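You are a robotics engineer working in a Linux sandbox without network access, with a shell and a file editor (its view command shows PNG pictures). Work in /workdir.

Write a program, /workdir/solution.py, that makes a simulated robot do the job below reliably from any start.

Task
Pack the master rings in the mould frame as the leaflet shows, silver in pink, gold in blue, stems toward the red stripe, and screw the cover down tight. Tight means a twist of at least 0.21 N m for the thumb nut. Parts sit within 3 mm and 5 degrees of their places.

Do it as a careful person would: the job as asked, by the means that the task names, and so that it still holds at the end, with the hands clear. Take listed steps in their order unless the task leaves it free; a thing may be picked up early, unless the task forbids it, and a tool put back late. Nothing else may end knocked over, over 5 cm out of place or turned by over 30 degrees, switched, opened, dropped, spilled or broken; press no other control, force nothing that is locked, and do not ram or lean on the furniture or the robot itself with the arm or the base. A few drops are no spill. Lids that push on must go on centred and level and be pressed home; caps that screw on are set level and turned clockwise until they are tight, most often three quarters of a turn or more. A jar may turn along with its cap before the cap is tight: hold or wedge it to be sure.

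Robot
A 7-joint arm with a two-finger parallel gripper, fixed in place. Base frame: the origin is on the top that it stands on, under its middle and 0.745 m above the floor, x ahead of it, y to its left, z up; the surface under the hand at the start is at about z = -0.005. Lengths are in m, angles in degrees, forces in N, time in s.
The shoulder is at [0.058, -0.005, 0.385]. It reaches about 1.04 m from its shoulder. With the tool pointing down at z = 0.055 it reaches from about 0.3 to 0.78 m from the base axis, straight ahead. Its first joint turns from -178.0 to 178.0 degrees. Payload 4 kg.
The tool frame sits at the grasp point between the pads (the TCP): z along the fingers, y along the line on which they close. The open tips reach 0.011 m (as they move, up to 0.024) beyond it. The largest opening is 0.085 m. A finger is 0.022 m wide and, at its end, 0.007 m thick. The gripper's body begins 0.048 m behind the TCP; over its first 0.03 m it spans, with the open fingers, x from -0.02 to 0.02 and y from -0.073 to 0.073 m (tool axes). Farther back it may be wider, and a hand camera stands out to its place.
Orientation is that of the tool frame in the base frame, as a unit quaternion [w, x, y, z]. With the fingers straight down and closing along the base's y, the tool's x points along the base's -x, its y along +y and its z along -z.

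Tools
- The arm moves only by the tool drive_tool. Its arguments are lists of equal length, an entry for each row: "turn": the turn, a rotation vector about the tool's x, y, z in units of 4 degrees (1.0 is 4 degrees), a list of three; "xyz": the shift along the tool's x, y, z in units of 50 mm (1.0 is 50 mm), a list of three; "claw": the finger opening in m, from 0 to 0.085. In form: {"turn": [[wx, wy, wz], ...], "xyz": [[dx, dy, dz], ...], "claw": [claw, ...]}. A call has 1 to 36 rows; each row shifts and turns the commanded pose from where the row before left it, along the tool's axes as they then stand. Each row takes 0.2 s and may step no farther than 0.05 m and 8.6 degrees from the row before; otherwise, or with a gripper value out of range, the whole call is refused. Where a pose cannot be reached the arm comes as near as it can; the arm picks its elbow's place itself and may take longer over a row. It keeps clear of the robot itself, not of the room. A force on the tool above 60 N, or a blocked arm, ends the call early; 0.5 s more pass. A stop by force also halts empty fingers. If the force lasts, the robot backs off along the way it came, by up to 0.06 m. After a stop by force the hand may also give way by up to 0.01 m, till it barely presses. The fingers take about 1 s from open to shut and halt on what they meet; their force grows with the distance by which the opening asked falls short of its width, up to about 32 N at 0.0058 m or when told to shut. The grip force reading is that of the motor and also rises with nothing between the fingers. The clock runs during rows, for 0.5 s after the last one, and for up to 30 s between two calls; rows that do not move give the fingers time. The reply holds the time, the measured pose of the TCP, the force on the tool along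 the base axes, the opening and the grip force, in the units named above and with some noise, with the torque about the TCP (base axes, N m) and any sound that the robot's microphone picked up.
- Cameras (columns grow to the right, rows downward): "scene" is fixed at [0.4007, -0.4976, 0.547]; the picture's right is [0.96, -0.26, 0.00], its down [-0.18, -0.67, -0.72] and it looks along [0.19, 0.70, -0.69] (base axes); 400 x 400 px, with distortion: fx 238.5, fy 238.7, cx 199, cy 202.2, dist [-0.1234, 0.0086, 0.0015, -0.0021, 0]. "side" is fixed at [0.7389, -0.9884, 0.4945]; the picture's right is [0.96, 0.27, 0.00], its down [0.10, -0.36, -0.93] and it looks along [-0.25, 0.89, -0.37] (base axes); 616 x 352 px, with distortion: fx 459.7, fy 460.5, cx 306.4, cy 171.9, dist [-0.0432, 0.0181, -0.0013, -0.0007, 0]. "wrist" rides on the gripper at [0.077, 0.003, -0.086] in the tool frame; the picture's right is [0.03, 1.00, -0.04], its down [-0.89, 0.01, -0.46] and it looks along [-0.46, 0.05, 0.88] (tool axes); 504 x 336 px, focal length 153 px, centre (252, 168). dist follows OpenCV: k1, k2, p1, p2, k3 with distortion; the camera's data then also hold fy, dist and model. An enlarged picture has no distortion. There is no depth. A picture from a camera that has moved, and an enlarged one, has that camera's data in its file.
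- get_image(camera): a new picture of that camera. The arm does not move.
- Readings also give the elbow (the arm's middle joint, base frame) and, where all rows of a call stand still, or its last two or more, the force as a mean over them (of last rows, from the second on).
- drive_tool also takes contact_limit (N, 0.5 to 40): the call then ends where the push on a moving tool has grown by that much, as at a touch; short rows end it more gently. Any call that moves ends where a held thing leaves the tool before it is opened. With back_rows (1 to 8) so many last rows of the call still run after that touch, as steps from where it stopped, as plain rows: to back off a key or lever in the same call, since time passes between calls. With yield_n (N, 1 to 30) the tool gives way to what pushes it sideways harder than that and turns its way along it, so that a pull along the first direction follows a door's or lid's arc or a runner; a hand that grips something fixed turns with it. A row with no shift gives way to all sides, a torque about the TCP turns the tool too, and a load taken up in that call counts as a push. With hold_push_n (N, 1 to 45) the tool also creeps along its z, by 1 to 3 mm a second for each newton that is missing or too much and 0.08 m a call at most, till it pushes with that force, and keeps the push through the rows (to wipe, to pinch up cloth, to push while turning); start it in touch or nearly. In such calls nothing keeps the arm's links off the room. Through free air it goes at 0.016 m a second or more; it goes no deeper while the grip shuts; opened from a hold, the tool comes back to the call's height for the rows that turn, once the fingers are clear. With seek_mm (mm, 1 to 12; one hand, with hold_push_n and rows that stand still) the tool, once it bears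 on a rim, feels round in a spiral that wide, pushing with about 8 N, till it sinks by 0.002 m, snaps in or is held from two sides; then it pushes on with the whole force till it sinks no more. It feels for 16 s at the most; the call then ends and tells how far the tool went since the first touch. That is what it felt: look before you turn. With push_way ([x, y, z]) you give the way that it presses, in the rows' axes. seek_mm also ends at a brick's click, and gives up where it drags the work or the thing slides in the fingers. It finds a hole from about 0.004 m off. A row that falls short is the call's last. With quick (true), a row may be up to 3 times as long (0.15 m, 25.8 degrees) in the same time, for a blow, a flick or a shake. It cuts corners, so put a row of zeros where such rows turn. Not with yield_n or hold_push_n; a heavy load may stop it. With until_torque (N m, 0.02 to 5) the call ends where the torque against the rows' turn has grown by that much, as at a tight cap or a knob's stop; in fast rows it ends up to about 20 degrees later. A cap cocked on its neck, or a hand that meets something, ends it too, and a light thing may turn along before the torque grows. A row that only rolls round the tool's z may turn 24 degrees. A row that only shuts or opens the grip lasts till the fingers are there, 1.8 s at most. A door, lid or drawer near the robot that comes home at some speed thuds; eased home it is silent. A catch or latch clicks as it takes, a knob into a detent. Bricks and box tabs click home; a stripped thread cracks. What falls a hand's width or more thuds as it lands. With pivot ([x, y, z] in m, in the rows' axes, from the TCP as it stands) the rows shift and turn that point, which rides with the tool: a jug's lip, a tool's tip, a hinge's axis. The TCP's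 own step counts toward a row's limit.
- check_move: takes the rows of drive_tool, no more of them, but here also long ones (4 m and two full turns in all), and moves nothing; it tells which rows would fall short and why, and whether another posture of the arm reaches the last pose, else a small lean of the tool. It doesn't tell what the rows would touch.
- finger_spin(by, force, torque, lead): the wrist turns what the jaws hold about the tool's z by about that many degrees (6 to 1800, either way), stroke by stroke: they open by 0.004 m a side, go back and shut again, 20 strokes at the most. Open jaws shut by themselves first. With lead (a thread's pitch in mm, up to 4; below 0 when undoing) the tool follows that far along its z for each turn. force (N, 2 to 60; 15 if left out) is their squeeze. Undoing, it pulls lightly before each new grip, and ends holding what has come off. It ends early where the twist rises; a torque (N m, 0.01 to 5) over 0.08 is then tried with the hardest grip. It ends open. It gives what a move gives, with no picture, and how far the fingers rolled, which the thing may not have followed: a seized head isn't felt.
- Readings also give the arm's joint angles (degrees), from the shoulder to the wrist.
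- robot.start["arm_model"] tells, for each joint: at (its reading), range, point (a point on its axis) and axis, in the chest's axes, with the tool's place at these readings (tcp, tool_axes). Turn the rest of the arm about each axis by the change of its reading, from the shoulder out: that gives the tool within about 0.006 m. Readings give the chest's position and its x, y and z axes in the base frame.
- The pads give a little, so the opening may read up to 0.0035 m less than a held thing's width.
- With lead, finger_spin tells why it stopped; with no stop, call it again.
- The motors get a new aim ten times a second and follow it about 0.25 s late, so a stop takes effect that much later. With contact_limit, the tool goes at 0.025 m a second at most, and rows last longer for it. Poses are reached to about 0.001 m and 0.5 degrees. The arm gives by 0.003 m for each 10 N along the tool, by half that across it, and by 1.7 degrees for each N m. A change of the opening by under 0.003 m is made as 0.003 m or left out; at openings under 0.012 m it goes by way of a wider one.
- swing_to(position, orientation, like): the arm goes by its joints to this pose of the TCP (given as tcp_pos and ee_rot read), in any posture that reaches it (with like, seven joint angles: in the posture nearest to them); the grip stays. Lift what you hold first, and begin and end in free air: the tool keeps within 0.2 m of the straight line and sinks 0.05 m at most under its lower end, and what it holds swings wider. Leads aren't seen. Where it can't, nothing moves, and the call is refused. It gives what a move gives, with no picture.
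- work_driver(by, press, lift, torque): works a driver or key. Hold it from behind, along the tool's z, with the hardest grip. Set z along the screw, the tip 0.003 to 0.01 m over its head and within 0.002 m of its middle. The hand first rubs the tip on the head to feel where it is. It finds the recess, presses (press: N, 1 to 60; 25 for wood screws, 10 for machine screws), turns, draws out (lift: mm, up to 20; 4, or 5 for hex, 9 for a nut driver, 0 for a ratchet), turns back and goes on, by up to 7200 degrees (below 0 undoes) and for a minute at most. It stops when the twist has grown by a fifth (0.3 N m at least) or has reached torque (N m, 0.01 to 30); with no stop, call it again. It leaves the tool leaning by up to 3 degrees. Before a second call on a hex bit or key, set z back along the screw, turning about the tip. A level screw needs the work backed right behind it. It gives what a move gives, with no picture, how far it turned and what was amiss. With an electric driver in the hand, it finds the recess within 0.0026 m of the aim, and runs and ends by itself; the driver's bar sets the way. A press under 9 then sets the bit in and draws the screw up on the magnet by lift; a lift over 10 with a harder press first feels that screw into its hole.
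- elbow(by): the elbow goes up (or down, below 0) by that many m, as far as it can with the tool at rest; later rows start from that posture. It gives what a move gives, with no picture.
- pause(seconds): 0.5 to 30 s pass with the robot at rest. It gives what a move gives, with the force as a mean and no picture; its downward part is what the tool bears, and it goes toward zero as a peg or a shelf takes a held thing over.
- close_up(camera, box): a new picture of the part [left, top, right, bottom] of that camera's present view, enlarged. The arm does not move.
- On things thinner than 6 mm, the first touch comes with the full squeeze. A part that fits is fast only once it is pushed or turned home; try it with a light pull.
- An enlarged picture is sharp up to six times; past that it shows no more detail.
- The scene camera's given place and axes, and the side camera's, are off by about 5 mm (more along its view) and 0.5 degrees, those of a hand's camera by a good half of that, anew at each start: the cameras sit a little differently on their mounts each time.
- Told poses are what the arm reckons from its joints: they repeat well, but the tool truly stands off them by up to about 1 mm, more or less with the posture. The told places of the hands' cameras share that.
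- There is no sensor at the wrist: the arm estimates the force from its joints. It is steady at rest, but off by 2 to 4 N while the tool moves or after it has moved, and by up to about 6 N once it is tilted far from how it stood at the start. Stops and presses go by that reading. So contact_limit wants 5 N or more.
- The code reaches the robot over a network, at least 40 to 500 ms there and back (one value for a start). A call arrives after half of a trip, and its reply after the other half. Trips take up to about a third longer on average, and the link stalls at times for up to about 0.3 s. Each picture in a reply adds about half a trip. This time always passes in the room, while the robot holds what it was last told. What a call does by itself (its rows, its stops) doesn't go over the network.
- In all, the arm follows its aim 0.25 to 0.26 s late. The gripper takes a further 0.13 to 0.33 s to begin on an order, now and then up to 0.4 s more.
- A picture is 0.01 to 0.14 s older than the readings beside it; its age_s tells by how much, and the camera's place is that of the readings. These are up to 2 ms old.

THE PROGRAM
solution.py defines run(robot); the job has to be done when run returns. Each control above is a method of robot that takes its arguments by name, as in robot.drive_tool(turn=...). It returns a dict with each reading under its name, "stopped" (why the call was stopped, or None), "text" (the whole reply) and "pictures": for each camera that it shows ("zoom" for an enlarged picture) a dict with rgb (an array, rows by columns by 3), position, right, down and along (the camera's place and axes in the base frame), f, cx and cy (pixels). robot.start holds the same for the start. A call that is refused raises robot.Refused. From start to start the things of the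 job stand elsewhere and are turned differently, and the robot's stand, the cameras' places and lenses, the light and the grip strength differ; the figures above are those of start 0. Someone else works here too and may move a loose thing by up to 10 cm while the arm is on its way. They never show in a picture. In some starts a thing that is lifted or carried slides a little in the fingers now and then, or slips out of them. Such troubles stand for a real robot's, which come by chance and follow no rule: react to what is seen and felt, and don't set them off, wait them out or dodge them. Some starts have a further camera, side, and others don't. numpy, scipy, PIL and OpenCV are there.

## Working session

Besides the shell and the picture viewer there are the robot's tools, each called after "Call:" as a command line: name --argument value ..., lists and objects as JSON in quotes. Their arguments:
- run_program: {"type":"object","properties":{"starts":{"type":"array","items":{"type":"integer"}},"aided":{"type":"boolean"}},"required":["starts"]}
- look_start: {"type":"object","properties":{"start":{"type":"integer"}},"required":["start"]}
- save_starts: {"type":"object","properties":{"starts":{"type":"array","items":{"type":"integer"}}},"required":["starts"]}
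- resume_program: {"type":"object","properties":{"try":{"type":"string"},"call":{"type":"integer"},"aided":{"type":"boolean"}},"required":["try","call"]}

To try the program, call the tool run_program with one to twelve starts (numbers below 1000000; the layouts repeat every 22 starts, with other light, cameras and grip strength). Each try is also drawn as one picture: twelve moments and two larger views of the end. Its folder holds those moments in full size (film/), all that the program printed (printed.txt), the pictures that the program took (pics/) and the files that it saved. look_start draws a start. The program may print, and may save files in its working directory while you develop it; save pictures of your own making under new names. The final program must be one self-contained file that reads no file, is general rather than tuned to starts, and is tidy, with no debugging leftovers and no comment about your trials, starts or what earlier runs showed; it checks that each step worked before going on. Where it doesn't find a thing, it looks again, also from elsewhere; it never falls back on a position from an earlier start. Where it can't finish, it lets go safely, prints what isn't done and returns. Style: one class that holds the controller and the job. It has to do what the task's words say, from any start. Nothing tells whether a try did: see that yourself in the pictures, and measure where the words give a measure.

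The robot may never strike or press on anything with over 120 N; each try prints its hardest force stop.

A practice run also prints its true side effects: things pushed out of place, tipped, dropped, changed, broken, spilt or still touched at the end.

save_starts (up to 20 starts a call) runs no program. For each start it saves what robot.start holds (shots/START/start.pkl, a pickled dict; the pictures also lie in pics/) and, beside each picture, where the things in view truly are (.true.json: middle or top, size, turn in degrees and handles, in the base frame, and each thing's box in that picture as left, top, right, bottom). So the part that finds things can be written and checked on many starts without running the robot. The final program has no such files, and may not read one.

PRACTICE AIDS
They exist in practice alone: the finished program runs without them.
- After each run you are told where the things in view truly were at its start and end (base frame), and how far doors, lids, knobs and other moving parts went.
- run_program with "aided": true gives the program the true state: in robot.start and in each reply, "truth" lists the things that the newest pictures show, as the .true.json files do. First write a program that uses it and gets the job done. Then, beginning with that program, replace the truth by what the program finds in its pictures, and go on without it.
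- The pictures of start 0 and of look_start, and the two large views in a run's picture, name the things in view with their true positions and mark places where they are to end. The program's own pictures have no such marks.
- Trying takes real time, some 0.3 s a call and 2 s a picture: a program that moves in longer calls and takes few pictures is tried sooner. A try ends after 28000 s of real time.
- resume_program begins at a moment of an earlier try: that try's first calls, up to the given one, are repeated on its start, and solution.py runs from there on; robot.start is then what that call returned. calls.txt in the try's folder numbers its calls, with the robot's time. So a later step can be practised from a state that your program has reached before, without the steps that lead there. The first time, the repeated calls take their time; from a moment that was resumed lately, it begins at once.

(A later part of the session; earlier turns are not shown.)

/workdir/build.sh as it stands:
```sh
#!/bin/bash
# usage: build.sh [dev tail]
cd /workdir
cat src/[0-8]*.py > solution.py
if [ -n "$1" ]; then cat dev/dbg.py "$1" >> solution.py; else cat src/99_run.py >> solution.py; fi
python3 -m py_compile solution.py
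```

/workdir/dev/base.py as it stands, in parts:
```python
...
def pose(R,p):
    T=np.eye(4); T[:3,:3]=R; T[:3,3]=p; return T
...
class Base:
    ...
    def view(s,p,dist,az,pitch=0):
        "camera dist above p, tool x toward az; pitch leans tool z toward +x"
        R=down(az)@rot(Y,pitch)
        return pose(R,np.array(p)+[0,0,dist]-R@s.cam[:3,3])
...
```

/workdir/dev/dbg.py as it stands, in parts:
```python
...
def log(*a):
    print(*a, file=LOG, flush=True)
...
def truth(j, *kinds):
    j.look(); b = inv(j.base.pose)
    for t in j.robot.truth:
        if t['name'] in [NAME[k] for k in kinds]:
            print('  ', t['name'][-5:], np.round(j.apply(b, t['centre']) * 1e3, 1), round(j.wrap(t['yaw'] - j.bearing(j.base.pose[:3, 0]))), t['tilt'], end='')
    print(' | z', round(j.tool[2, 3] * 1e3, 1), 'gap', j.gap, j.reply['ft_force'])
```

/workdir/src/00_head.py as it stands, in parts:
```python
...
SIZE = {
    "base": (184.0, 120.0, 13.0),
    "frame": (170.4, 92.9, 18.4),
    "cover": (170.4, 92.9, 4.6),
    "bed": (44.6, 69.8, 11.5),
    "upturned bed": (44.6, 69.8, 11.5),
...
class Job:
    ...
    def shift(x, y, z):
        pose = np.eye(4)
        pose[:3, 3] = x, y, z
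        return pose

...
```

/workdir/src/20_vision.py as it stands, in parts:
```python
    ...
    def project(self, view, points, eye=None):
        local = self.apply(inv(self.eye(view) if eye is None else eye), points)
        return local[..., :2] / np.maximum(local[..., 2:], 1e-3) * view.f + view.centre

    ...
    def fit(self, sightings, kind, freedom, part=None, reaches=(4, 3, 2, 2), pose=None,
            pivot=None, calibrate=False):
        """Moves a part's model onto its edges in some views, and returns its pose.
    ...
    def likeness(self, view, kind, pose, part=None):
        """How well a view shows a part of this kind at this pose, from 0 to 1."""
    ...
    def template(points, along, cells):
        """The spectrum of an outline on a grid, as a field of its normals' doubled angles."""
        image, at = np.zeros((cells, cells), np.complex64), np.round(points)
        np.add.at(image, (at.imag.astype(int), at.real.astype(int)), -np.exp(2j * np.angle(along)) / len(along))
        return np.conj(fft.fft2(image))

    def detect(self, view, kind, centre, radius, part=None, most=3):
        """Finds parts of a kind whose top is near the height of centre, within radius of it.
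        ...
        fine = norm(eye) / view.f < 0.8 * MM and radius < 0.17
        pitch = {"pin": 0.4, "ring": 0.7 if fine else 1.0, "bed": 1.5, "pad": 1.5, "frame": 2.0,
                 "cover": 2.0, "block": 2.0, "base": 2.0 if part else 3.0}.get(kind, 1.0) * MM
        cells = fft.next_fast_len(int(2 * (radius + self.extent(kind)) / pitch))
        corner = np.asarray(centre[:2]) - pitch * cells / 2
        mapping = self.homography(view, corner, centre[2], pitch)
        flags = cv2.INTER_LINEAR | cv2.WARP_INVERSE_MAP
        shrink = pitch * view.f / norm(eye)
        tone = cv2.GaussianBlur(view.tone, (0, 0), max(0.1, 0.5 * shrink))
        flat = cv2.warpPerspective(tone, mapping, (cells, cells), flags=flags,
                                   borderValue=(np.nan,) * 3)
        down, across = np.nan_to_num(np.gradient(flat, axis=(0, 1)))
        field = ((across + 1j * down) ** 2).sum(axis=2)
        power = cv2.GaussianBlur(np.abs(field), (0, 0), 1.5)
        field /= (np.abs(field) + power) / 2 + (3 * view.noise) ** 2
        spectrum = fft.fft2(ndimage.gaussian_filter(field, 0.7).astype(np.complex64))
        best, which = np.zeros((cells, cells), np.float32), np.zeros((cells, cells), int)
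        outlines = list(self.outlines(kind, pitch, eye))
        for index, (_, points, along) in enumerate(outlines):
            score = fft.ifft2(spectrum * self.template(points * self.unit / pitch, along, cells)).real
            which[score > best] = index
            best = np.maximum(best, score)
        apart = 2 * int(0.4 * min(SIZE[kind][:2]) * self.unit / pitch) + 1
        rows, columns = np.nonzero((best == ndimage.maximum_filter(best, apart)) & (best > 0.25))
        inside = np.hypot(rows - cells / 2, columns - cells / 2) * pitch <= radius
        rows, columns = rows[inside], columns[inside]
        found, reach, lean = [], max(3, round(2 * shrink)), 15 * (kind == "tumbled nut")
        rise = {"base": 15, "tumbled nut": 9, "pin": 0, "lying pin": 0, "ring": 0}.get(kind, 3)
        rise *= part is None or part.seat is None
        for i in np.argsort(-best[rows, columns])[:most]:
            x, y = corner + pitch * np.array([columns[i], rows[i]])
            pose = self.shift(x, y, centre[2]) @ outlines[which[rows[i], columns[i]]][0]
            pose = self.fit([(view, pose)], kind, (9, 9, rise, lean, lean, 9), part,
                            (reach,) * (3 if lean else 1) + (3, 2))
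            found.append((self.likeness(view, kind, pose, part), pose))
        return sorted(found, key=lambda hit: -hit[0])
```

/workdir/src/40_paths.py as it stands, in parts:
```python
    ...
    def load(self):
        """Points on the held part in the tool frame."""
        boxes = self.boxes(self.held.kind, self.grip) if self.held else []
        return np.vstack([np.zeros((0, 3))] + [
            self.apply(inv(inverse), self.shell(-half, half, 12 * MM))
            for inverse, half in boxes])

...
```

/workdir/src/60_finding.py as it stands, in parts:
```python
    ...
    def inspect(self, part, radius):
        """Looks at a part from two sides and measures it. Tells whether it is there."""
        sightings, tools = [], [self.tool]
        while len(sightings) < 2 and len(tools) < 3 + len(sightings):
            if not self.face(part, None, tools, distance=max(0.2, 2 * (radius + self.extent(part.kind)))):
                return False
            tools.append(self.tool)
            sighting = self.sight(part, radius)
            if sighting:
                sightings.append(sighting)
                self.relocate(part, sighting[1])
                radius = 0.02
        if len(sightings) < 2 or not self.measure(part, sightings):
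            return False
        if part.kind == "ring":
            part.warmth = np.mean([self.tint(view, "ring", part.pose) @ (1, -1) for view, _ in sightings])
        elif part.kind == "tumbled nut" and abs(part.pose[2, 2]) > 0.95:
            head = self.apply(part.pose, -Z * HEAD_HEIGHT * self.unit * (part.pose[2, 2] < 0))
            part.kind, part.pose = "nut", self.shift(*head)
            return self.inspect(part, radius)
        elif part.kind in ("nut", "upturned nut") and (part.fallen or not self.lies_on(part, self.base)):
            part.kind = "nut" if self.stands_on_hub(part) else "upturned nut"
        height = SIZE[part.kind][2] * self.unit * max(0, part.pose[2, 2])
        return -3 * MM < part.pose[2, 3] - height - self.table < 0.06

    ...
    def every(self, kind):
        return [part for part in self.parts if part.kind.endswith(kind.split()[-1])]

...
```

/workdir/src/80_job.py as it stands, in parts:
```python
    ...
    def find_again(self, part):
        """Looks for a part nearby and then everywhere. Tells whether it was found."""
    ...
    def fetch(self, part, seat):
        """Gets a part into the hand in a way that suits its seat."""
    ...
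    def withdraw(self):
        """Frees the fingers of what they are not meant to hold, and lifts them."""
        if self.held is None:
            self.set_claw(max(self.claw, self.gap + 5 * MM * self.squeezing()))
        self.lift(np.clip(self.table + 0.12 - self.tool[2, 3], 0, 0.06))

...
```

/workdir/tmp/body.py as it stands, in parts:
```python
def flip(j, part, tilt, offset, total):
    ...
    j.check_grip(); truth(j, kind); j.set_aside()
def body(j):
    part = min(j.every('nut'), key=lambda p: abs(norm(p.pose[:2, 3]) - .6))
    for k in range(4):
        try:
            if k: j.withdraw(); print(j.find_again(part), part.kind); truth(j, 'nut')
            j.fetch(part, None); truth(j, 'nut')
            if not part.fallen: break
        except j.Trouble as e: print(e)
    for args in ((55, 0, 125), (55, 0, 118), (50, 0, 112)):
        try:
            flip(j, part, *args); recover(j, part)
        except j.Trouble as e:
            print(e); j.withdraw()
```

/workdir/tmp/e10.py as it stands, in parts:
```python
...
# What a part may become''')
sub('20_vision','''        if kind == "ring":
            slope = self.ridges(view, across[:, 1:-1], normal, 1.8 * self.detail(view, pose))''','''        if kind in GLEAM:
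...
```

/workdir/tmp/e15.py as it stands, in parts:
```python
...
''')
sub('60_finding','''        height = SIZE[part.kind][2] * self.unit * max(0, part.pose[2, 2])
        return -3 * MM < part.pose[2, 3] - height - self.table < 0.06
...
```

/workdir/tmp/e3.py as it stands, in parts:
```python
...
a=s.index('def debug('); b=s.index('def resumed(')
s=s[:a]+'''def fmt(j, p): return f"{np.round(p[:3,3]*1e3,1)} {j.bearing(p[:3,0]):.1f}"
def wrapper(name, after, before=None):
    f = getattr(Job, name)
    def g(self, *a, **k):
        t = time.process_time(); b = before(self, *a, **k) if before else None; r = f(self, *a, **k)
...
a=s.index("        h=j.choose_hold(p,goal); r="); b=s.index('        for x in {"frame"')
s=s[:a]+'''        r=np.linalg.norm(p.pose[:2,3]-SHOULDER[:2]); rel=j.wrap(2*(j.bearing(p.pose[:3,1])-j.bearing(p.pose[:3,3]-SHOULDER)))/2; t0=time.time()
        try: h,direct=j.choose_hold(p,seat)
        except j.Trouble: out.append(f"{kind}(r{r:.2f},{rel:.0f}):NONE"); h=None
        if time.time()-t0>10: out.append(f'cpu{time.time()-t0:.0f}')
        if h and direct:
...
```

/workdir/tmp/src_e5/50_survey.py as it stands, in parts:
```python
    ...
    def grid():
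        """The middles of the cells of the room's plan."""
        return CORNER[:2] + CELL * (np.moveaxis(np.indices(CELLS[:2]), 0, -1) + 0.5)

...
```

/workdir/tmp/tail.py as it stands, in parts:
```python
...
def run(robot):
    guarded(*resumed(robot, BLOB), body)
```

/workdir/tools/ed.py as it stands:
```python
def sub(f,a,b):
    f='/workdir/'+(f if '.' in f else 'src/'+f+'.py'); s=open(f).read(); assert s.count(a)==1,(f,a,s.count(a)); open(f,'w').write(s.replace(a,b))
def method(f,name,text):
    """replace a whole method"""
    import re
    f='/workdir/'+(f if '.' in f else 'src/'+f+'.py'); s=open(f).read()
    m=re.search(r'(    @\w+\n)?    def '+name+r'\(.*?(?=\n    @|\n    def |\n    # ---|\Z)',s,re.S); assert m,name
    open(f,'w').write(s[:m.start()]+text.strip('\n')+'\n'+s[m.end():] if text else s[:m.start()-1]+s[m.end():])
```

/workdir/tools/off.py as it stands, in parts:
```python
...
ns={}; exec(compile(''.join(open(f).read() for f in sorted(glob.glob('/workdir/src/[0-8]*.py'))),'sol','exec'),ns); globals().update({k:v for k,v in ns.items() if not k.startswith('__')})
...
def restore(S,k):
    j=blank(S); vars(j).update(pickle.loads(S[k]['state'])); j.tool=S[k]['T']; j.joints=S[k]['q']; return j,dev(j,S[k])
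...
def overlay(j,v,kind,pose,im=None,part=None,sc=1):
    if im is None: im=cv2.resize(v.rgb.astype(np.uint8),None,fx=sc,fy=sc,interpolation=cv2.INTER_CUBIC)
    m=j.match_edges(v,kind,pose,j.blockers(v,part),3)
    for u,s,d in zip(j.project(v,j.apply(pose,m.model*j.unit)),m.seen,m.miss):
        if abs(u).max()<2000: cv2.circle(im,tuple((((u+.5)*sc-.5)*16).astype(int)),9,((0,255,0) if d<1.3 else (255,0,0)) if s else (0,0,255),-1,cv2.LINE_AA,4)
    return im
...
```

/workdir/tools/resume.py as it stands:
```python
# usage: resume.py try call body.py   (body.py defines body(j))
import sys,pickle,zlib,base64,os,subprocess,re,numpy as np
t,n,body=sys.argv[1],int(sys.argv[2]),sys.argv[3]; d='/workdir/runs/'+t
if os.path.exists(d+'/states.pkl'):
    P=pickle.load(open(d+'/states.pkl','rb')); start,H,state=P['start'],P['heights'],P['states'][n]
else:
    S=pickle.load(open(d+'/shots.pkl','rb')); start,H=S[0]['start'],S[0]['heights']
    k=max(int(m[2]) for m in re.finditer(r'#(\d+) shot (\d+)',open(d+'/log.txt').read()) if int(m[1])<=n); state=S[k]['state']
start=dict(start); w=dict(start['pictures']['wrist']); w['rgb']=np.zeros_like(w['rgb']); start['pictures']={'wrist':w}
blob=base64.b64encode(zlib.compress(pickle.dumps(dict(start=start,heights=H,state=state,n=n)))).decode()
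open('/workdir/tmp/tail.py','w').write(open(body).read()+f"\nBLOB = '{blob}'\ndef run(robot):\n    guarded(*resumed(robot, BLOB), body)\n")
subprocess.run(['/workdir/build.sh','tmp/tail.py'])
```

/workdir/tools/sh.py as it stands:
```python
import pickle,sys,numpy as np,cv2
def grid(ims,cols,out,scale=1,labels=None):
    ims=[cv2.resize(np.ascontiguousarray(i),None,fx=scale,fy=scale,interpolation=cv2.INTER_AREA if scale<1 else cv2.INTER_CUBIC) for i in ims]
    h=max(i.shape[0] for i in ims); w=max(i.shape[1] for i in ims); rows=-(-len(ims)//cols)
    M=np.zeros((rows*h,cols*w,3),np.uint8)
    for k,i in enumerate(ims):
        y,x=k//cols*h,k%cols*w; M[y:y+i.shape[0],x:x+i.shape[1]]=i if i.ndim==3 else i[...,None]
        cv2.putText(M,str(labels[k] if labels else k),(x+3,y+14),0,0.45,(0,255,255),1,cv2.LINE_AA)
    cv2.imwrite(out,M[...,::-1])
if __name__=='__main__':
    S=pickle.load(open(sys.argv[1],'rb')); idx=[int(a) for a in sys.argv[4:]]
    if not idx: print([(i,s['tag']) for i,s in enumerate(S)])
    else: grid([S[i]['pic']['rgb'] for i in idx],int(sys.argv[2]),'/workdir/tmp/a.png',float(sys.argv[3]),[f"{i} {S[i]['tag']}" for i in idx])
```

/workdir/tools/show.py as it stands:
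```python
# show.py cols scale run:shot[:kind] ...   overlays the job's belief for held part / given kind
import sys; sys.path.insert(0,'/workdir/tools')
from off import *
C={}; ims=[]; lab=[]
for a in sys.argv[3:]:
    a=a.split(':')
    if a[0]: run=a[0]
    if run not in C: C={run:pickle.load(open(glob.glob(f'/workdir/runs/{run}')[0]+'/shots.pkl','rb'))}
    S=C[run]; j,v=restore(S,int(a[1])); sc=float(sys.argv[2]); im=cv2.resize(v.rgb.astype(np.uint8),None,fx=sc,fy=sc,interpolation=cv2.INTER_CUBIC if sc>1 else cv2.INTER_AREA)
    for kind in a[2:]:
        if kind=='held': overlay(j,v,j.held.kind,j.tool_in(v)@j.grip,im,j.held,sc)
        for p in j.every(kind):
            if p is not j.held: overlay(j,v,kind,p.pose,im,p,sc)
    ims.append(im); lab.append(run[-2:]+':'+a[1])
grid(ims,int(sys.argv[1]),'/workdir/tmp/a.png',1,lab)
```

```bash
cd /workdir && python3 - <<'E'
s=open('tmp/body.py').read()
s=s[:s.index('def body')]+'''def body(j):
    part = min(j.every('nut'), key=lambda p: abs(norm(p.pose[:2, 3]) - .6)); totals = [125, 118, 112]; seen = False; moved = False
    for k in range(12):
        try:
            if part.fallen: j.withdraw(); print(j.find_again(part), part.kind); truth(j, 'nut')
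            seen |= part.kind == 'upturned nut'
            if part.kind != 'nut' or not moved: j.fetch(part, None); moved = True
            elif seen or not totals: break
            else: flip(j, part, 55, 0, totals[0]); totals.pop(0)
        except j.Trouble as e: print(e); j.withdraw(); part.fallen = True
'''
open('tmp/body.py','w').write(s)
E
python3 tools/resume.py 031_start47 367 tmp/body.py
```

```text
(no output)
```

Call:
resume_program --try "031_start47" --call 367 --aided true

```text
start 47: the program ran to its end; ended at 616 s after 78 calls; force stops 0; side effects: mould nut0 is still touched; picture: runs/043_start47/film.png
truly, at the start (base frame, m): mould clamp base middle [0.351, 0.073, 0.025], turned -127.0 degrees; double mould frame middle [0.483, 0.301, 0.007], turned -130.0 degrees; cover plate middle [0.122, -0.146, 0.011], turned 28.0 degrees; guide pin middle [0.385, -0.161, 0.021], turned 63.0 degrees; rubber bed middle [0.718, 0.256, 0.003], turned 107.0 degrees; master ring middle [0.482, -0.023, 0.019], turned -151.0 degrees; rubber pad middle [0.745, 0.14, 0.013], turned -105.0 degrees; guide pin middle [0.357, -0.187, 0.021], turned -40.0 degrees; rubber bed middle [0.285, 0.244, 0.003], turned 159.0 degrees; master ring middle [0.534, 0.003, 0.019], turned -154.0 degrees; rubber pad middle [0.217, -0.255, 0.013], turned -135.0 degrees; thumb nut middle [0.431, -0.117, 0.005], turned 47.0 degrees; thumb nut middle [0.242, -0.324, 0.005], turned -16.0 degrees
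truly, at the end (base frame, m): mould clamp base middle [0.351, 0.073, 0.025], turned -127.0 degrees; double mould frame middle [0.352, 0.073, 0.02], turned 53.0 degrees; cover plate middle [0.122, -0.146, 0.011], turned 28.0 degrees; guide pin middle [0.381, 0.051, 0.023], turned -34.0 degrees; rubber bed middle [0.718, 0.256, 0.003], turned 107.0 degrees; master ring middle [0.482, -0.023, 0.019], turned -151.0 degrees; rubber pad middle [0.745, 0.14, 0.013], turned -105.0 degrees; guide pin middle [0.322, 0.095, 0.023], turned 56.0 degrees; rubber bed middle [0.285, 0.244, 0.003], turned 159.0 degrees; master ring middle [0.534, 0.003, 0.019], turned -154.0 degrees; rubber pad middle [0.217, -0.255, 0.013], turned -135.0 degrees; thumb nut middle [0.449, 0.262, 0.041], turned 36.0 degrees; thumb nut middle [0.242, -0.324, 0.005], turned -16.0 degrees; ring rest middle [0.514, -0.022, 0.009], turned -154.0 degrees; wooden block middle [0.745, 0.14, 0.004], turned -105.0 degrees; leaflet middle [0.614, -0.148, 0.125], turned -139.0 degrees
the nut slipped out of the fingers
True nut
   b nut [-236.6  -45.2   -6. ] 168 0   b nut [381.7 154.4  -6. ] 111 0 | z 109.9 gap 0.0328 [-1.7, 1.2, -0.2]
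FAILED ValueError('matmul: Input operand 0 does not have enough dimensions (has 0, gufunc core with signature (n?,k),(k,m?)->(n?,m?) requires 1)')
real 63 cpu 3 MB 212
```

```bash
cd /workdir && sed -i 's/totals = \[125, 118, 112\]/totals = [110, 110, 110, 110]/; s/flip(j, part, 55, 0/flip(j, part, 50, 0/' tmp/body.py; python3 tools/resume.py 031_start47 367 tmp/body.py
```

```text
(no output)
```

Call:
resume_program --try "031_start47" --call 367 --aided true

```text
start 47: the program ran to its end; ended at 799 s after 233 calls; force stops 0; side effects: none; picture: runs/044_start47/film.png
truly, at the start (base frame, m): mould clamp base middle [0.351, 0.073, 0.025], turned -127.0 degrees; double mould frame middle [0.483, 0.301, 0.007], turned -130.0 degrees; cover plate middle [0.122, -0.146, 0.011], turned 28.0 degrees; guide pin middle [0.385, -0.161, 0.021], turned 63.0 degrees; rubber bed middle [0.718, 0.256, 0.003], turned 107.0 degrees; master ring middle [0.482, -0.023, 0.019], turned -151.0 degrees; rubber pad middle [0.745, 0.14, 0.013], turned -105.0 degrees; guide pin middle [0.357, -0.187, 0.021], turned -40.0 degrees; rubber bed middle [0.285, 0.244, 0.003], turned 159.0 degrees; master ring middle [0.534, 0.003, 0.019], turned -154.0 degrees; rubber pad middle [0.217, -0.255, 0.013], turned -135.0 degrees; thumb nut middle [0.431, -0.117, 0.005], turned 47.0 degrees; thumb nut middle [0.242, -0.324, 0.005], turned -16.0 degrees
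truly, at the end (base frame, m): mould clamp base middle [0.351, 0.073, 0.025], turned -127.0 degrees; double mould frame middle [0.352, 0.073, 0.02], turned 53.0 degrees; cover plate middle [0.122, -0.146, 0.011], turned 28.0 degrees; guide pin middle [0.381, 0.051, 0.023], turned -34.0 degrees; rubber bed middle [0.718, 0.256, 0.003], turned 107.0 degrees; master ring middle [0.482, -0.023, 0.019], turned -151.0 degrees; rubber pad middle [0.745, 0.14, 0.013], turned -105.0 degrees; guide pin middle [0.322, 0.095, 0.023], turned 56.0 degrees; rubber bed middle [0.285, 0.244, 0.003], turned 159.0 degrees; master ring middle [0.534, 0.003, 0.019], turned -154.0 degrees; rubber pad middle [0.217, -0.255, 0.013], turned -135.0 degrees; thumb nut middle [0.48, 0.295, 0.012], turned 168.0 degrees; thumb nut middle [0.242, -0.324, 0.005], turned -16.0 degrees; ring rest middle [0.514, -0.022, 0.009], turned -154.0 degrees; wooden block middle [0.745, 0.14, 0.004], turned -105.0 degrees
   b nut [-205.9  -29.3   47. ] -20 110   b nut [381.7 154.4  -6. ] 111 0 | z 118.3 gap 0.0333 [-3.0, -2.1, -0.8]
True upturned nut
   b nut [-205.9  -29.3   47. ] -20 110   b nut [381.7 154.4  -6. ] 111 0 | z 111.1 gap 0.0333 [-2.3, 0.3, 0.0]
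True nut
   b nut [-254.3  -33.6    1. ] -65 90   b nut [381.7 154.4  -6. ] 111 0 | z 110.0 gap 0.0333 [0.2, -1.0, 0.7]
real 190 cpu 23 MB 212
```

```bash
cd /workdir && grep -v -E 'swing|set_claw|try_travel|settle' runs/044_start47/log.txt | grep -v NONE | sed -n 22,140p | cut -c1-170 | grep -v -E '^#[0-9]+ shot [0-9]+ find' | head -60; grep -B1 -E 'DBG sight .* \[[01]\.' runs/044_start47/log.txt | grep shot | cut -d' ' -f3 | tr '\n' ' '
```

```text
#422 shot 4 look
#424 t599.1 withdraw/lift 1  [447.2 278.4 118. ] q [60 74  1 61 38 94 30] F [-3.0, -2.0, -0.9] M [-0.29, 0.02, 0.48] gap 33.3 0.1 
DBG sight ERR KeyError('upturned nut')
DBG sight ERR KeyError('upturned nut')
DBG sight ERR KeyError('upturned nut')
DBG sight ERR KeyError('upturned nut')
DBG sight ERR KeyError('upturned nut')
DBG sight ERR KeyError('upturned nut')
DBG sight tumbled nut None r0.140 [428.2 184.7  15.1] -68.2 [0.95] cpu 0.8
DBG sight upturned nut None r0.140 [428.  184.7  12.5] -75.0 [1. 1.] cpu 0.0
DBG sight ERR KeyError('upturned nut')
DBG sight upturned nut None r0.020 [429.  183.1  12.4] -75.0 [0.71 0.71] cpu 0.2
DBG measure ERR KeyError('upturned nut')
DBG find_again upturned nut True [427.7 183.9   8.9] -75.0 cpu 6.9
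#484 shot 25 look
DBG choose_hold upturned nut yaw 165 tilt -40 direct False cpu 1.3
#490 shot 26 fetch/pick/close_in/sight/look
DBG sight upturned nut None r0.015 [426.9 184.6   8. ] -74.9 [0.98 0.92] cpu 0.2
#492 shot 27 fetch/pick/close_in/sight/look
DBG sight upturned nut None r0.015 [427.  183.4   7.2] -74.9 [0.83 0.79] cpu 0.2
DBG measure ERR KeyError('upturned nut')
DBG close_in ERR KeyError('upturned nut')
#495 t678.3 fetch/pick/feel 4 {'contact_limit': 7} [426.9 192.9  23.5] q [47 69  0 83 30 64 21] F [-3.0, -2.8, 1.9] M [0.25, -0.16, 0.38] gap 40.0 0.1 
#497 t681.5 fetch/pick/lift 5  [426.6 192.5  58.8] q [46 65 -1 85 30 66 22] F [-4.1, -2.0, -0.2] M [-0.02, -0.34, 0.39] gap 28.8 25.8 
#515 t710.7 fetch/set_aside/feel 5 {'contact_limit': 7} [476.9 275.6  24.9] q [  7  69  -1 117  63 -52   7] F [-0.6, 1.9, 0.9] M [-0.31, 0.12, -0.12] gap 28.8 25.3 
#517 t713.6 fetch/set_aside/release/lift 5  [476.4 275.8  59.6] q [  6  64  -1 120  65 -50   4] F [-0.7, 1.9, -0.8] M [-0.1, 0.05, -0.19] gap 33.3 0.0 
#524 shot 28 fetch/find_again/inspect/sight/look
#526 shot 29 fetch/find_again/inspect/sight/look
#528 shot 30 fetch/find_again/inspect/sight/look
DBG sight ERR KeyError('upturned nut')
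#533 shot 31 fetch/find_again/inspect/sight/look
DBG sight ERR KeyError('upturned nut')
#535 shot 32 fetch/find_again/inspect/sight/look
#537 shot 33 fetch/find_again/inspect/sight/look
#539 shot 34 fetch/find_again/inspect/sight/look
DBG sight ERR KeyError('upturned nut')
#541 shot 35 fetch/find_again/inspect/sight/look
DBG sight ERR KeyError('upturned nut')
#546 shot 36 fetch/find_again/inspect/sight/look
#551 shot 37 fetch/find_again/inspect/sight/look
#553 shot 38 fetch/find_again/inspect/sight/look
DBG sight ERR KeyError('upturned nut')
#555 shot 39 fetch/find_again/inspect/sight/look
DBG sight ERR KeyError('upturned nut')
#557 shot 40 fetch/find_again/inspect/sight/look
DBG sight nut None r0.050 [481.8 301.6  11.6] -12.4 [0.92 0.79] cpu 0.2
#562 shot 41 fetch/find_again/inspect/sight/look
DBG sight nut None r0.020 [482. 302.  13.] -12.4 [0.92 0.83] cpu 0.2
DBG measure nut [482.2 301.7  12.3] -11.6 True TRUE [0.1 0.9 0.2] yaw 0.0 tilt 90/90 cpu 0.0
DBG find_again nut True [482.2 301.7  12.3] -11.6 cpu 5.5
#564 t765.2 withdraw/lift 1  [357.  306.1 117.7] q [ 45  41  -1 110   0  29 -10] F [-1.4, -0.2, -1.2] M [-0.18, 0.05, -0.08] gap 33.3 0.1 
DBG sight ERR KeyError('upturned nut')
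DBG sight ERR KeyError('upturned nut')
DBG sight ERR KeyError('upturned nut')
DBG sight ERR KeyError('upturned nut')
DBG sight ERR KeyError('upturned nut')
DBG sight ERR KeyError('upturned nut')
DBG sight nut None r0.050 [481.6 301.6  11.6] -11.6 [0.9  0.71] cpu 0.2
DBG sight nut None r0.020 [482.1 302.   12.7] -11.6 [0.92 0.83] cpu 0.2
DBG measure nut [482.1 301.9  12.5] -11.5 True TRUE [0.3 0.8 0.1] yaw 0.0 tilt 90/90 cpu 0.0
0 1 2 3 19 22 24 26 27 40 41 54 55 
```

```bash
cd /workdir && grep -n "tumbled nut" dev/dbg.py; python3 tools/show.py 3 1 "044_start47:28" :29 :33 :36 :40:nut :41:nut; grep -A1 -E 'shot (28|29|32|33|36|37) ' runs/044_start47/log.txt | grep DBG
```

```text
45:NAME = {'base':'mould clamp base','frame':'double mould frame','cover':'cover plate','bed':'rubber bed','pad':'rubber pad','ring':'master ring','pin':'guide pin','lying pin':'guide pin','nut':'thumb nut','tumbled nut':'thumb nut','upturned bed':'rubber bed','block':'pin block'}
DBG sight tumbled nut None r0.050 NONE TRUE [-1.6 -6.   6.7] yaw 0.0 tilt 90/0 cpu 0.5
DBG sight tumbled nut None r0.050 NONE TRUE [-1.6 -6.   6.7] yaw 0.0 tilt 90/0 cpu 0.3
DBG sight tumbled nut None r0.050 NONE TRUE [-1.6 -6.  -7.2] yaw 0.0 tilt 90/0 cpu 0.4
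DBG sight tumbled nut None r0.050 NONE TRUE [-1.6 -6.  -7.2] yaw 0.0 tilt 90/0 cpu 0.4
DBG sight tumbled nut None r0.050 NONE TRUE [ -1.6  -6.  -23.1] yaw 0.0 tilt 90/0 cpu 0.5
DBG sight tumbled nut None r0.050 NONE TRUE [ -1.6  -6.  -23.1] yaw 0.0 tilt 90/0 cpu 0.4
```

View /workdir/tmp/a.png

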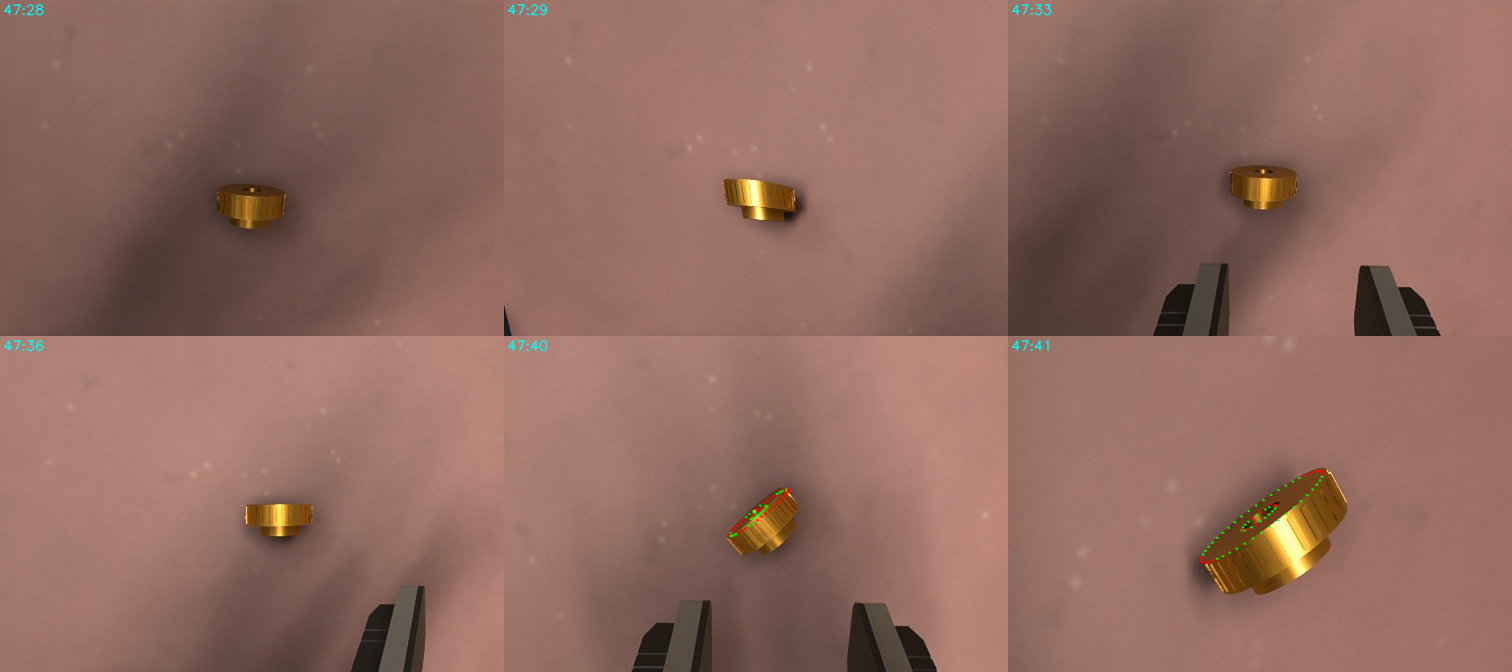

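```bash
cd /workdir && sed -i "s/'tumbled nut':'thumb nut',/'tumbled nut':'thumb nut','upturned nut':'thumb nut',/" dev/dbg.py; cat > tmp/un.py <<'E'
import sys; sys.path.insert(0,'/workdir/tools')
from off import *
S=pickle.load(open('/workdir/runs/044_start47/shots.pkl','rb'))
j,v=restore(S,42); true=min(j.every('nut'),key=lambda p:np.linalg.norm(p.pose[:2,3]-(.48,.3)))
j,v=restore(S,41); true=min(j.every('nut'),key=lambda p:np.linalg.norm(p.pose[:2,3]-(.48,.3))).pose
ims=[];lab=[]
for k in (28,29,33,36,40,41):
    j,v=restore(S,k)
    part=min(j.every('nut'),key=lambda p:np.linalg.norm(p.pose[:2,3]-(.48,.3)))
    h=j.detect(v,'tumbled nut',part.pose[:3,3],.05,part,5)
    q=j.fit([(v,true)],'tumbled nut',(9,9,9,5,5,0),part,(6,4,3,2))
    print(k,[(round(float(s),2),round(np.degrees(np.arccos(p[2,2]))),((p-true)[:3,3]*1e3).round()) for s,p in h[:3]],j.likeness(v,'tumbled nut',q,part),((q-true)[:3,3]*1e3).round())
    c=j.project(v,q[:3,3]).astype(int); r=60 if k<41 else 140; sc=420/2/r
    im=overlay(j,v,'tumbled nut',q,None,part,sc); c=(c*sc).astype(int); ims.append(cv2.resize(im[max(0,c[1]-210):c[1]+210,c[0]-210:c[0]+210],(420,420))); lab.append(str(k))
grid(ims,3,'/workdir/tmp/a.png',1,lab)
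E
python3 tmp/un.py
```

```text
28 [(0.26, 48, array([-1., -3.,  6.])), (0.25, 100, array([ 9., 14., -8.])), (0.05, 86, array([-35.,  -5.,   4.]))] 0.7521340747121936 [ 0. -0. -1.]
29 [(0.21, 142, array([ 4., -9.,  3.]))] 0.7266863746304756 [0. 0. 1.]
33 [(0.19, 60, array([-2., -3., 10.])), (0.11, 99, array([ 7., 20., 17.]))] 0.6343488135327747 [ 1. -0. -1.]
36 [(0.16, 20, array([-1., -3., 21.])), (0.06, 79, array([ 13., -35.,  34.])), (0.03, 88, array([-22., -22.,  29.]))] 0.760026298487837 [ 0.  0. -1.]
40 [(0.37, 46, array([-1., -4.,  3.])), (0.19, 96, array([ 9., 14., -2.]))] 0.7114555765595464 [-0. -0. -0.]
41 [(0.28, 102, array([-6., 19.,  1.])), (0.2, 19, array([ 4., -9., -6.]))] 0.8147858093820972 [0. 0. 1.]
```

View /workdir/tmp/a.png

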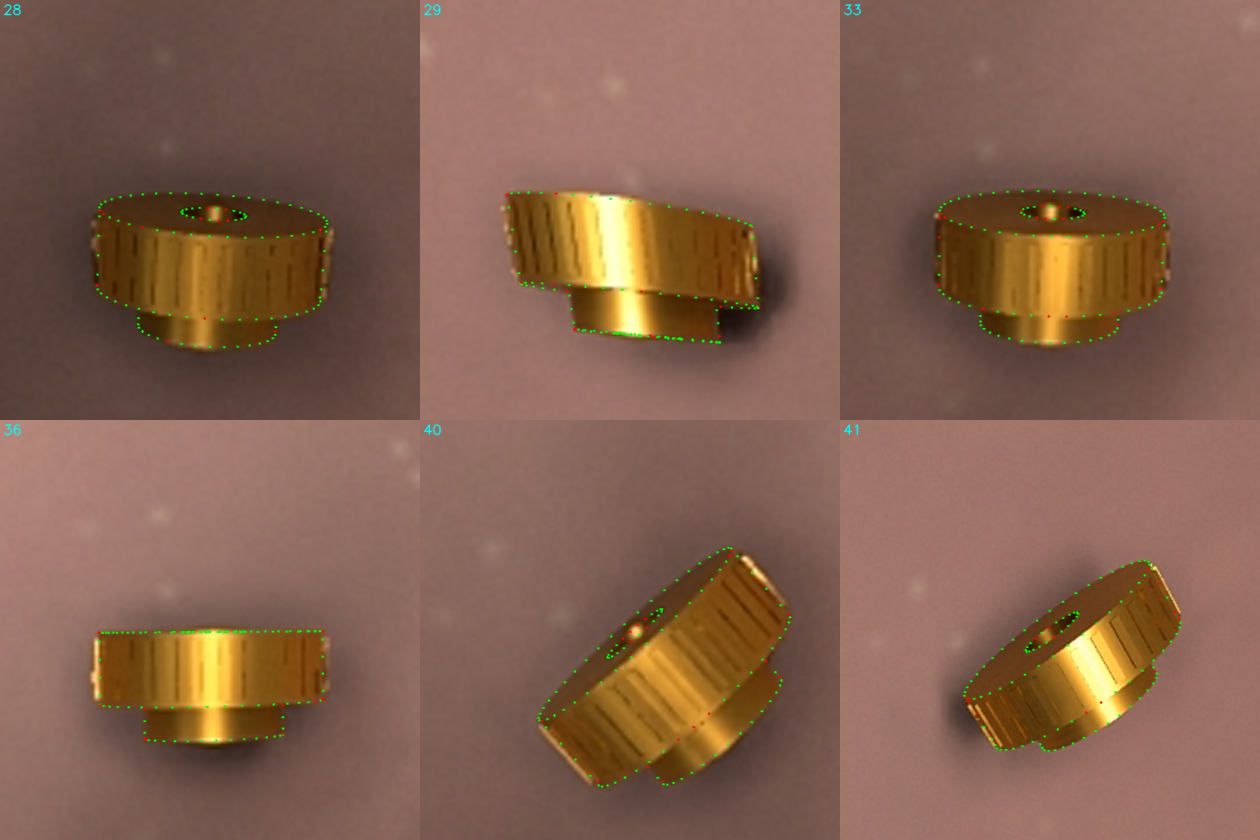

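```bash
cd /workdir && cat > tmp/e16.py <<'E'
import sys; sys.path.insert(0,'/workdir/tools')
from ed import *
sub('20_vision','''        best, which = np.zeros((cells, cells), np.float32), np.zeros((cells, cells), int)
        outlines = list(self.outlines(kind, pitch, eye))
        for index, (_, points, along) in enumerate(outlines):
            score = fft.ifft2(spectrum * self.template(points * self.unit / pitch, along, cells)).real
            which[score > best] = index
            best = np.maximum(best, score)
        apart = 2 * int(0.4 * min(SIZE[kind][:2]) * self.unit / pitch) + 1
        rows, columns = np.nonzero((best == ndimage.maximum_filter(best, apart)) & (best > 0.25))
        inside = np.hypot(rows - cells / 2, columns - cells / 2) * pitch <= radius
        rows, columns = rows[inside], columns[inside]
''','''        inside = np.hypot(*np.indices((cells, cells)) - cells / 2) * pitch <= radius
        best, which = np.zeros((cells, cells), np.float32), np.zeros((cells, cells), int)
        outlines, rivals = list(self.outlines(kind, pitch, eye)), []
        for index, (_, points, along) in enumerate(outlines):
            score = fft.ifft2(spectrum * self.template(points * self.unit / pitch, along, cells)).real
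            which[score > best] = index
            best = np.maximum(best, score)
            if kind == "tumbled nut":
                cell = np.unravel_index((score * inside).argmax(), score.shape)
                rivals.append((-score[cell], cell, index))
        apart = 2 * int(0.4 * min(SIZE[kind][:2]) * self.unit / pitch) + 1
        summits = np.nonzero((best == ndimage.maximum_filter(best, apart)) & (best > 0.25) & inside)
        peaks = sorted((-best[cell], cell, which[cell]) for cell in zip(*summits))[:most]
        peaks += [rival for rival in sorted(rivals)[:RIV] if -rival[0] > 0.25]
''')
sub('20_vision','''        for i in np.argsort(-best[rows, columns])[:most]:
            x, y = corner + pitch * np.array([columns[i], rows[i]])
            pose = self.shift(x, y, centre[2]) @ outlines[which[rows[i], columns[i]]][0]
''','''        for _, cell, index in peaks:
            pose = self.shift(*corner + pitch * np.flip(cell), centre[2]) @ outlines[index][0]
''')
E
python3 tmp/e16.py; cat > tmp/un.py <<'E'
import sys; sys.path.insert(0,'/workdir/tools')
from off import *
import off
S=pickle.load(open('/workdir/runs/044_start47/shots.pkl','rb'))
j,v=restore(S,41); true=min(j.every('nut'),key=lambda p:np.linalg.norm(p.pose[:2,3]-(.48,.3))).pose
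for R in (8,16,30):
  off.ns['RIV']=R
  for k in (28,29,32,33,36,37,40,41):
    j,v=restore(S,k)
    part=min(j.every('nut'),key=lambda p:np.linalg.norm(p.pose[:2,3]-(.48,.3))); t=time.time()
    h=j.detect(v,'tumbled nut',part.pose[:3,3],.05,part,5)
    print(R,k,len(h),round(time.time()-t,1),[(round(float(s),2),round(np.degrees(np.arccos(p[2,2]))),((p-true)[:3,3]*1e3).round()) for s,p in h[:2]])
E
OMP_NUM_THREADS=1 python3 tmp/un.py
```

```text
8 28 11 0.2 [(0.3, 52, array([-1., -5., -1.])), (0.26, 18, array([-1., -7., -3.]))]
8 29 9 0.2 [(0.21, 142, array([ 4., -9.,  3.])), (0.21, 142, array([ 4., -9.,  3.]))]
8 32 10 0.2 [(0.2, 12, array([ 3., -4., 18.])), (0.19, 35, array([ 1., -3.,  6.]))]
8 33 10 0.2 [(0.29, 38, array([-2., -4., 12.])), (0.24, 19, array([-2., -4.,  9.]))]
8 36 11 0.2 [(0.27, 31, array([-1., -3., 26.])), (0.26, 30, array([-0., -5., 23.]))]
8 37 10 0.2 [(0.23, 162, array([-10.,  -1.,  19.])), (0.2, 18, array([-8.,  1., 30.]))]
8 40 10 0.2 [(0.39, 47, array([-1., -4.,  3.])), (0.37, 46, array([-1., -4.,  3.]))]
8 41 10 0.2 [(0.49, 89, array([  0., -11.,  -2.])), (0.28, 102, array([-6., 19.,  1.]))]
16 28 19 0.4 [(0.38, 90, array([-2., -9., -1.])), (0.3, 52, array([-1., -5., -1.]))]
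16 29 17 0.3 [(0.22, 45, array([ 3., -2., -8.])), (0.21, 142, array([ 4., -9.,  3.]))]
16 32 18 0.3 [(0.25, 55, array([ 1., -2.,  7.])), (0.2, 12, array([ 3., -4., 18.]))]
16 33 18 0.3 [(0.3, 139, array([ 5., -8., 12.])), (0.29, 38, array([-2., -4., 12.]))]
16 36 19 0.4 [(0.27, 31, array([-1., -3., 26.])), (0.26, 30, array([-0., -5., 23.]))]
16 37 18 0.3 [(0.24, 39, array([-12.,   5.,  37.])), (0.23, 162, array([-10.,  -1.,  19.]))]
16 40 18 0.4 [(0.39, 47, array([-1., -4.,  3.])), (0.37, 46, array([-1., -4.,  3.]))]
16 41 18 0.4 [(0.49, 89, array([  0., -11.,  -2.])), (0.28, 102, array([-6., 19.,  1.]))]
30 28 33 0.6 [(0.38, 90, array([-2., -9., -1.])), (0.3, 52, array([-1., -5., -1.]))]
30 29 31 0.5 [(0.24, 45, array([ 2., -4., -5.])), (0.22, 45, array([ 3., -2., -8.]))]
30 32 32 0.5 [(0.39, 90, array([ -3., -10.,  -2.])), (0.25, 55, array([ 1., -2.,  7.]))]
30 33 32 0.5 [(0.32, 55, array([-1., -4., 13.])), (0.3, 139, array([ 5., -8., 12.]))]
30 36 33 0.6 [(0.27, 31, array([-1., -3., 26.])), (0.26, 30, array([-0., -5., 23.]))]
30 37 32 0.6 [(0.26, 11, array([-6., -1., 23.])), (0.24, 39, array([-12.,   5.,  37.]))]
30 40 32 0.5 [(0.45, 90, array([-2., -9.,  0.])), (0.39, 47, array([-1., -4.,  3.]))]
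30 41 32 0.6 [(0.49, 89, array([  0., -11.,  -2.])), (0.3, 9, array([  4., -10.,  -9.]))]
```

```bash
cd /workdir && ls runs | tr '\n' ' '; grep -c 'sight tumbled' runs/*/log.txt | grep -v ':0'; python3 - <<'E'
import sys; sys.path.insert(0,'/workdir/tools')
from ed import *
sub('20_vision','''        tone = cv2.GaussianBlur(view.tone, (0, 0), max(0.1, 0.5 * shrink))
''','''        tone = cv2.GaussianBlur(view.tone, (0, 0), max(0.1, 0.5 * shrink))
        if kind == "tumbled nut":
            # The knurling shows in the brightness, and the outline in the hue.
            tone *= (tone.mean() / tone.mean(axis=2, keepdims=True)) ** HUE
''')
E
cat > tmp/un.py <<'E'
import sys,re; sys.path.insert(0,'/workdir/tools')
from off import *
import off
from multiprocessing import Pool
def one(run):
    L=open(run+'/log.txt').read(); ks=[(int(m[1]),float(m[2])) for m in re.finditer(r'shot (\d+) .*\nDBG sight tumbled nut None r([\d.]+)',L)]
    S=pickle.load(open(run+'/shots.pkl','rb')); out=[]
    for k,r in ks[:40]:
        if r<.03: continue
        j,v=restore(S,k); part=[p for p in j.parts if p.kind=='tumbled nut'][0]
        T=[t for t in S[k]['truth'] if t['name']=='thumb nut' and np.linalg.norm(np.array(t['centre'][:2])-part.pose[:2,3])<r-.01]
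        if not T: continue
        row=[]
        for HUE,R in ((0,0),(0,16),(.7,0),(.7,16),(1,0),(1,16)):
            off.ns['RIV']=R; off.ns['HUE']=HUE
            h=j.detect(v,'tumbled nut',part.pose[:3,3],r,part,5)
            row.append('%.2f/%3d/%3d'%(h[0][0],np.degrees(np.arccos(h[0][1][2,2])),np.linalg.norm(h[0][1][:2,3]-T[0]['centre'][:2])*1e3) if h else '-')
        out.append(f'{run[-11:]} {k} {r} '+'  '.join(row))
    return out[:9]
runs=[r[:-8] for r in sorted(glob.glob('/workdir/runs/*/log.txt')) if 'sight tumbled' in open(r).read()]
with Pool(3) as p:
    for o in p.imap(one,runs): print('\n'.join(o))
E
OMP_NUM_THREADS=1 python3 tmp/un.py
```

```text
002_start0 004_start0 005_start0 009_start22 009_start37 010_start22 010_start25 010_start26 010_start37 010_start38 010_start39 011_start39 012_start39 013_start25 013_start26 013_start33 013_start37 013_start38 014_start23 015_start23 015_start27 015_start29 016_start23 017_start0 018_start0 019_start22 019_start27 019_start29 020_start22 021_start44 021_start45 021_start46 021_start47 021_start48 021_start49 021_start50 021_start51 021_start52 021_start53 021_start54 021_start55 022_start44 022_start45 022_start50 022_start51 022_start53 022_start55 023_start44 024_start44 025_start44 026_start44 027_start44 028_start44 029_start44 030_start44 031_start45 031_start46 031_start47 031_start48 031_start52 031_start53 032_start53 033_start53 034_start56 034_start57 034_start58 034_start59 034_start60 034_start61 035_start58 035_start59 035_start60 035_start61 035_start62 035_start63 036_start60 037_start47 038_start47 039_start47 040_start47 041_start47 042_start47 043_start47 044_start47 runs/033_start53/log.txt:16
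runs/034_start56/log.txt:5
runs/040_start47/log.txt:67
runs/041_start47/log.txt:7
runs/042_start47/log.txt:2
runs/043_start47/log.txt:2
runs/044_start47/log.txt:21
033_start53 8 0.14 0.79/ 68/  6  0.80/ 68/  6  0.79/ 68/  6  0.80/ 68/  6  0.49/ 74/144  0.79/ 68/  6
033_start53 13 0.05 0.82/ 68/  6  0.86/ 68/  6  0.82/ 68/  6  0.86/ 68/  6  0.35/ 93/ 33  0.82/ 68/  6
033_start53 17 0.05 0.97/  4/  0  0.98/  6/  0  0.97/  4/  0  0.97/  8/  0  0.97/  4/  0  0.97/  8/  0
034_start56 266 0.05 0.59/ 86/ 36  0.59/ 86/ 36  0.42/ 87/ 41  0.42/ 87/ 41  0.41/ 88/ 29  0.41/ 88/ 29
034_start56 269 0.05 0.40/ 88/ 30  0.40/ 88/ 30  0.34/ 87/ 29  0.34/ 87/ 29  0.23/ 96/ 41  0.23/ 96/ 41
040_start47 14 0.14 0.78/ 14/  0  0.87/ 13/  0  0.78/ 14/  0  0.87/ 13/  0  0.87/ 13/  0  0.87/ 13/  0
040_start47 17 0.14 0.91/  6/  2  1.00/  6/  2  0.93/  8/  2  1.00/  6/  2  0.93/  8/  2  1.00/  6/  2
040_start47 19 0.14 0.91/  6/  2  1.00/ 15/  2  0.91/  6/  2  1.00/ 15/  2  0.91/  6/  2  1.00/ 15/  2
040_start47 24 0.05 0.49/ 17/  4  0.60/177/  0  0.32/ 19/  4  0.61/176/  0  0.37/ 19/  4  0.61/176/  0
040_start47 25 0.05 0.51/  1/  0  0.55/  7/  0  0.51/  1/  0  0.55/  7/  0  0.47/  4/  0  0.55/ 27/  4
040_start47 26 0.05 0.72/  2/  0  0.74/  4/  0  0.71/  2/  0  0.74/  4/  0  0.71/  2/  0  0.74/  4/  0
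040_start47 28 0.05 0.74/  1/  1  0.76/  4/  1  0.74/  1/  1  0.76/  4/  1  0.74/  1/  1  0.74/  1/  1
040_start47 30 0.05 0.68/  6/  0  0.72/  6/  0  0.68/  6/  0  0.72/  6/  0  0.70/  7/  0  0.72/  6/  0
040_start47 32 0.14 0.98/  2/  1  1.00/  2/  1  0.98/  2/  1  1.00/  2/  1  0.98/  2/  1  1.00/  2/  1
041_start47 6 0.05 0.18/  5/  1  0.22/ 25/  4  0.60/ 89/  6  0.60/ 89/  6  0.60/ 89/  6  0.60/ 89/  6
041_start47 7 0.05 0.82/ 90/  6  0.86/ 90/  6  0.82/ 90/  6  0.86/ 90/  6  0.82/ 90/  6  0.86/ 90/  6
041_start47 12 0.05 0.76/ 19/  0  0.98/  1/  0  0.76/ 19/  0  0.98/  1/  0  0.76/ 19/  0  0.98/  1/  0
042_start47 2 0.05 0.81/ 15/  1  0.88/ 17/  2  0.81/ 15/  1  0.92/ 11/  1  0.81/ 15/  1  0.92/ 11/  1
043_start47 2 0.05 0.85/ 11/  1  0.88/ 11/  1  0.85/ 11/  1  0.88/ 11/  1  0.85/ 11/  1  0.88/ 11/  1
044_start47 28 0.05 0.26/ 48/  3  0.38/ 90/  2  0.30/ 51/  1  0.75/ 89/  6  0.75/ 89/  6  0.75/ 89/  6
044_start47 29 0.05 0.21/142/  6  0.22/ 45/  6  0.75/ 89/  6  0.75/ 89/  6  0.75/ 89/  6  0.75/ 89/  6
044_start47 32 0.05 0.19/ 35/  4  0.25/ 55/  5  0.19/ 35/  4  0.76/ 89/  6  0.10/129/  8  0.76/ 89/  6
044_start47 33 0.05 0.19/ 60/  3  0.30/138/  6  0.21/ 29/  3  0.61/ 89/  6  0.15/ 18/  7  0.63/ 89/  6
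044_start47 36 0.05 0.16/ 19/  3  0.27/ 31/  4  0.67/ 90/  7  0.67/ 90/  7  0.67/ 90/  7  0.67/ 90/  7
044_start47 37 0.05 0.19/ 14/ 10  0.24/ 39/ 15  0.23/161/  9  0.23/161/  9  0.13/ 84/  8  0.25/ 86/ 12
044_start47 42 0.05 0.25/ 97/ 22  0.32/ 47/  4  0.55/ 89/  6  0.60/ 89/  6  0.59/ 89/  6  0.61/ 89/  6
044_start47 43 0.05 0.24/ 13/  4  0.27/ 37/  4  0.16/ 13/  6  0.27/ 37/  4  0.16/ 13/  6  0.62/ 89/  7
044_start47 46 0.05 0.15/  6/  1  0.19/ 28/  4  0.15/ 57/  0  0.54/ 88/  7  0.50/ 89/  7  0.54/ 88/  7
```

```bash
cd /workdir && python3 - <<'E'
import sys; sys.path.insert(0,'/workdir/tools')
from ed import *
sub('20_vision','** HUE','** 0.8'); sub('20_vision','[:RIV]','[:24]')
sub('60_finding','''        elif part.kind == "tumbled nut" and abs(part.pose[2, 2]) > 0.95:
''','''        elif "nut" in part.kind and abs(part.pose[2, 2]) < 0.95:
            part.kind = "tumbled nut"
        elif part.kind == "tumbled nut":
''')
E
python3 tools/resume.py 031_start47 367 tmp/body.py; rm -rf runs/021_* runs/022_* runs/00* runs/01*; df -h . | tail -1; export OMP_NUM_THREADS=1; cat tools/planall.sh
```

```text
/dev/vda        252G  5.7G   76G   8% /
cd /workdir; (python3 tools/plan.py 22 23 24 25 26 27 28 29 30 31 > tmp/p1.txt 2>&1 & python3 tools/plan.py 32 33 34 35 36 37 38 39 40 41 > tmp/p2.txt 2>&1; wait); cat tmp/p1.txt tmp/p2.txt
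```

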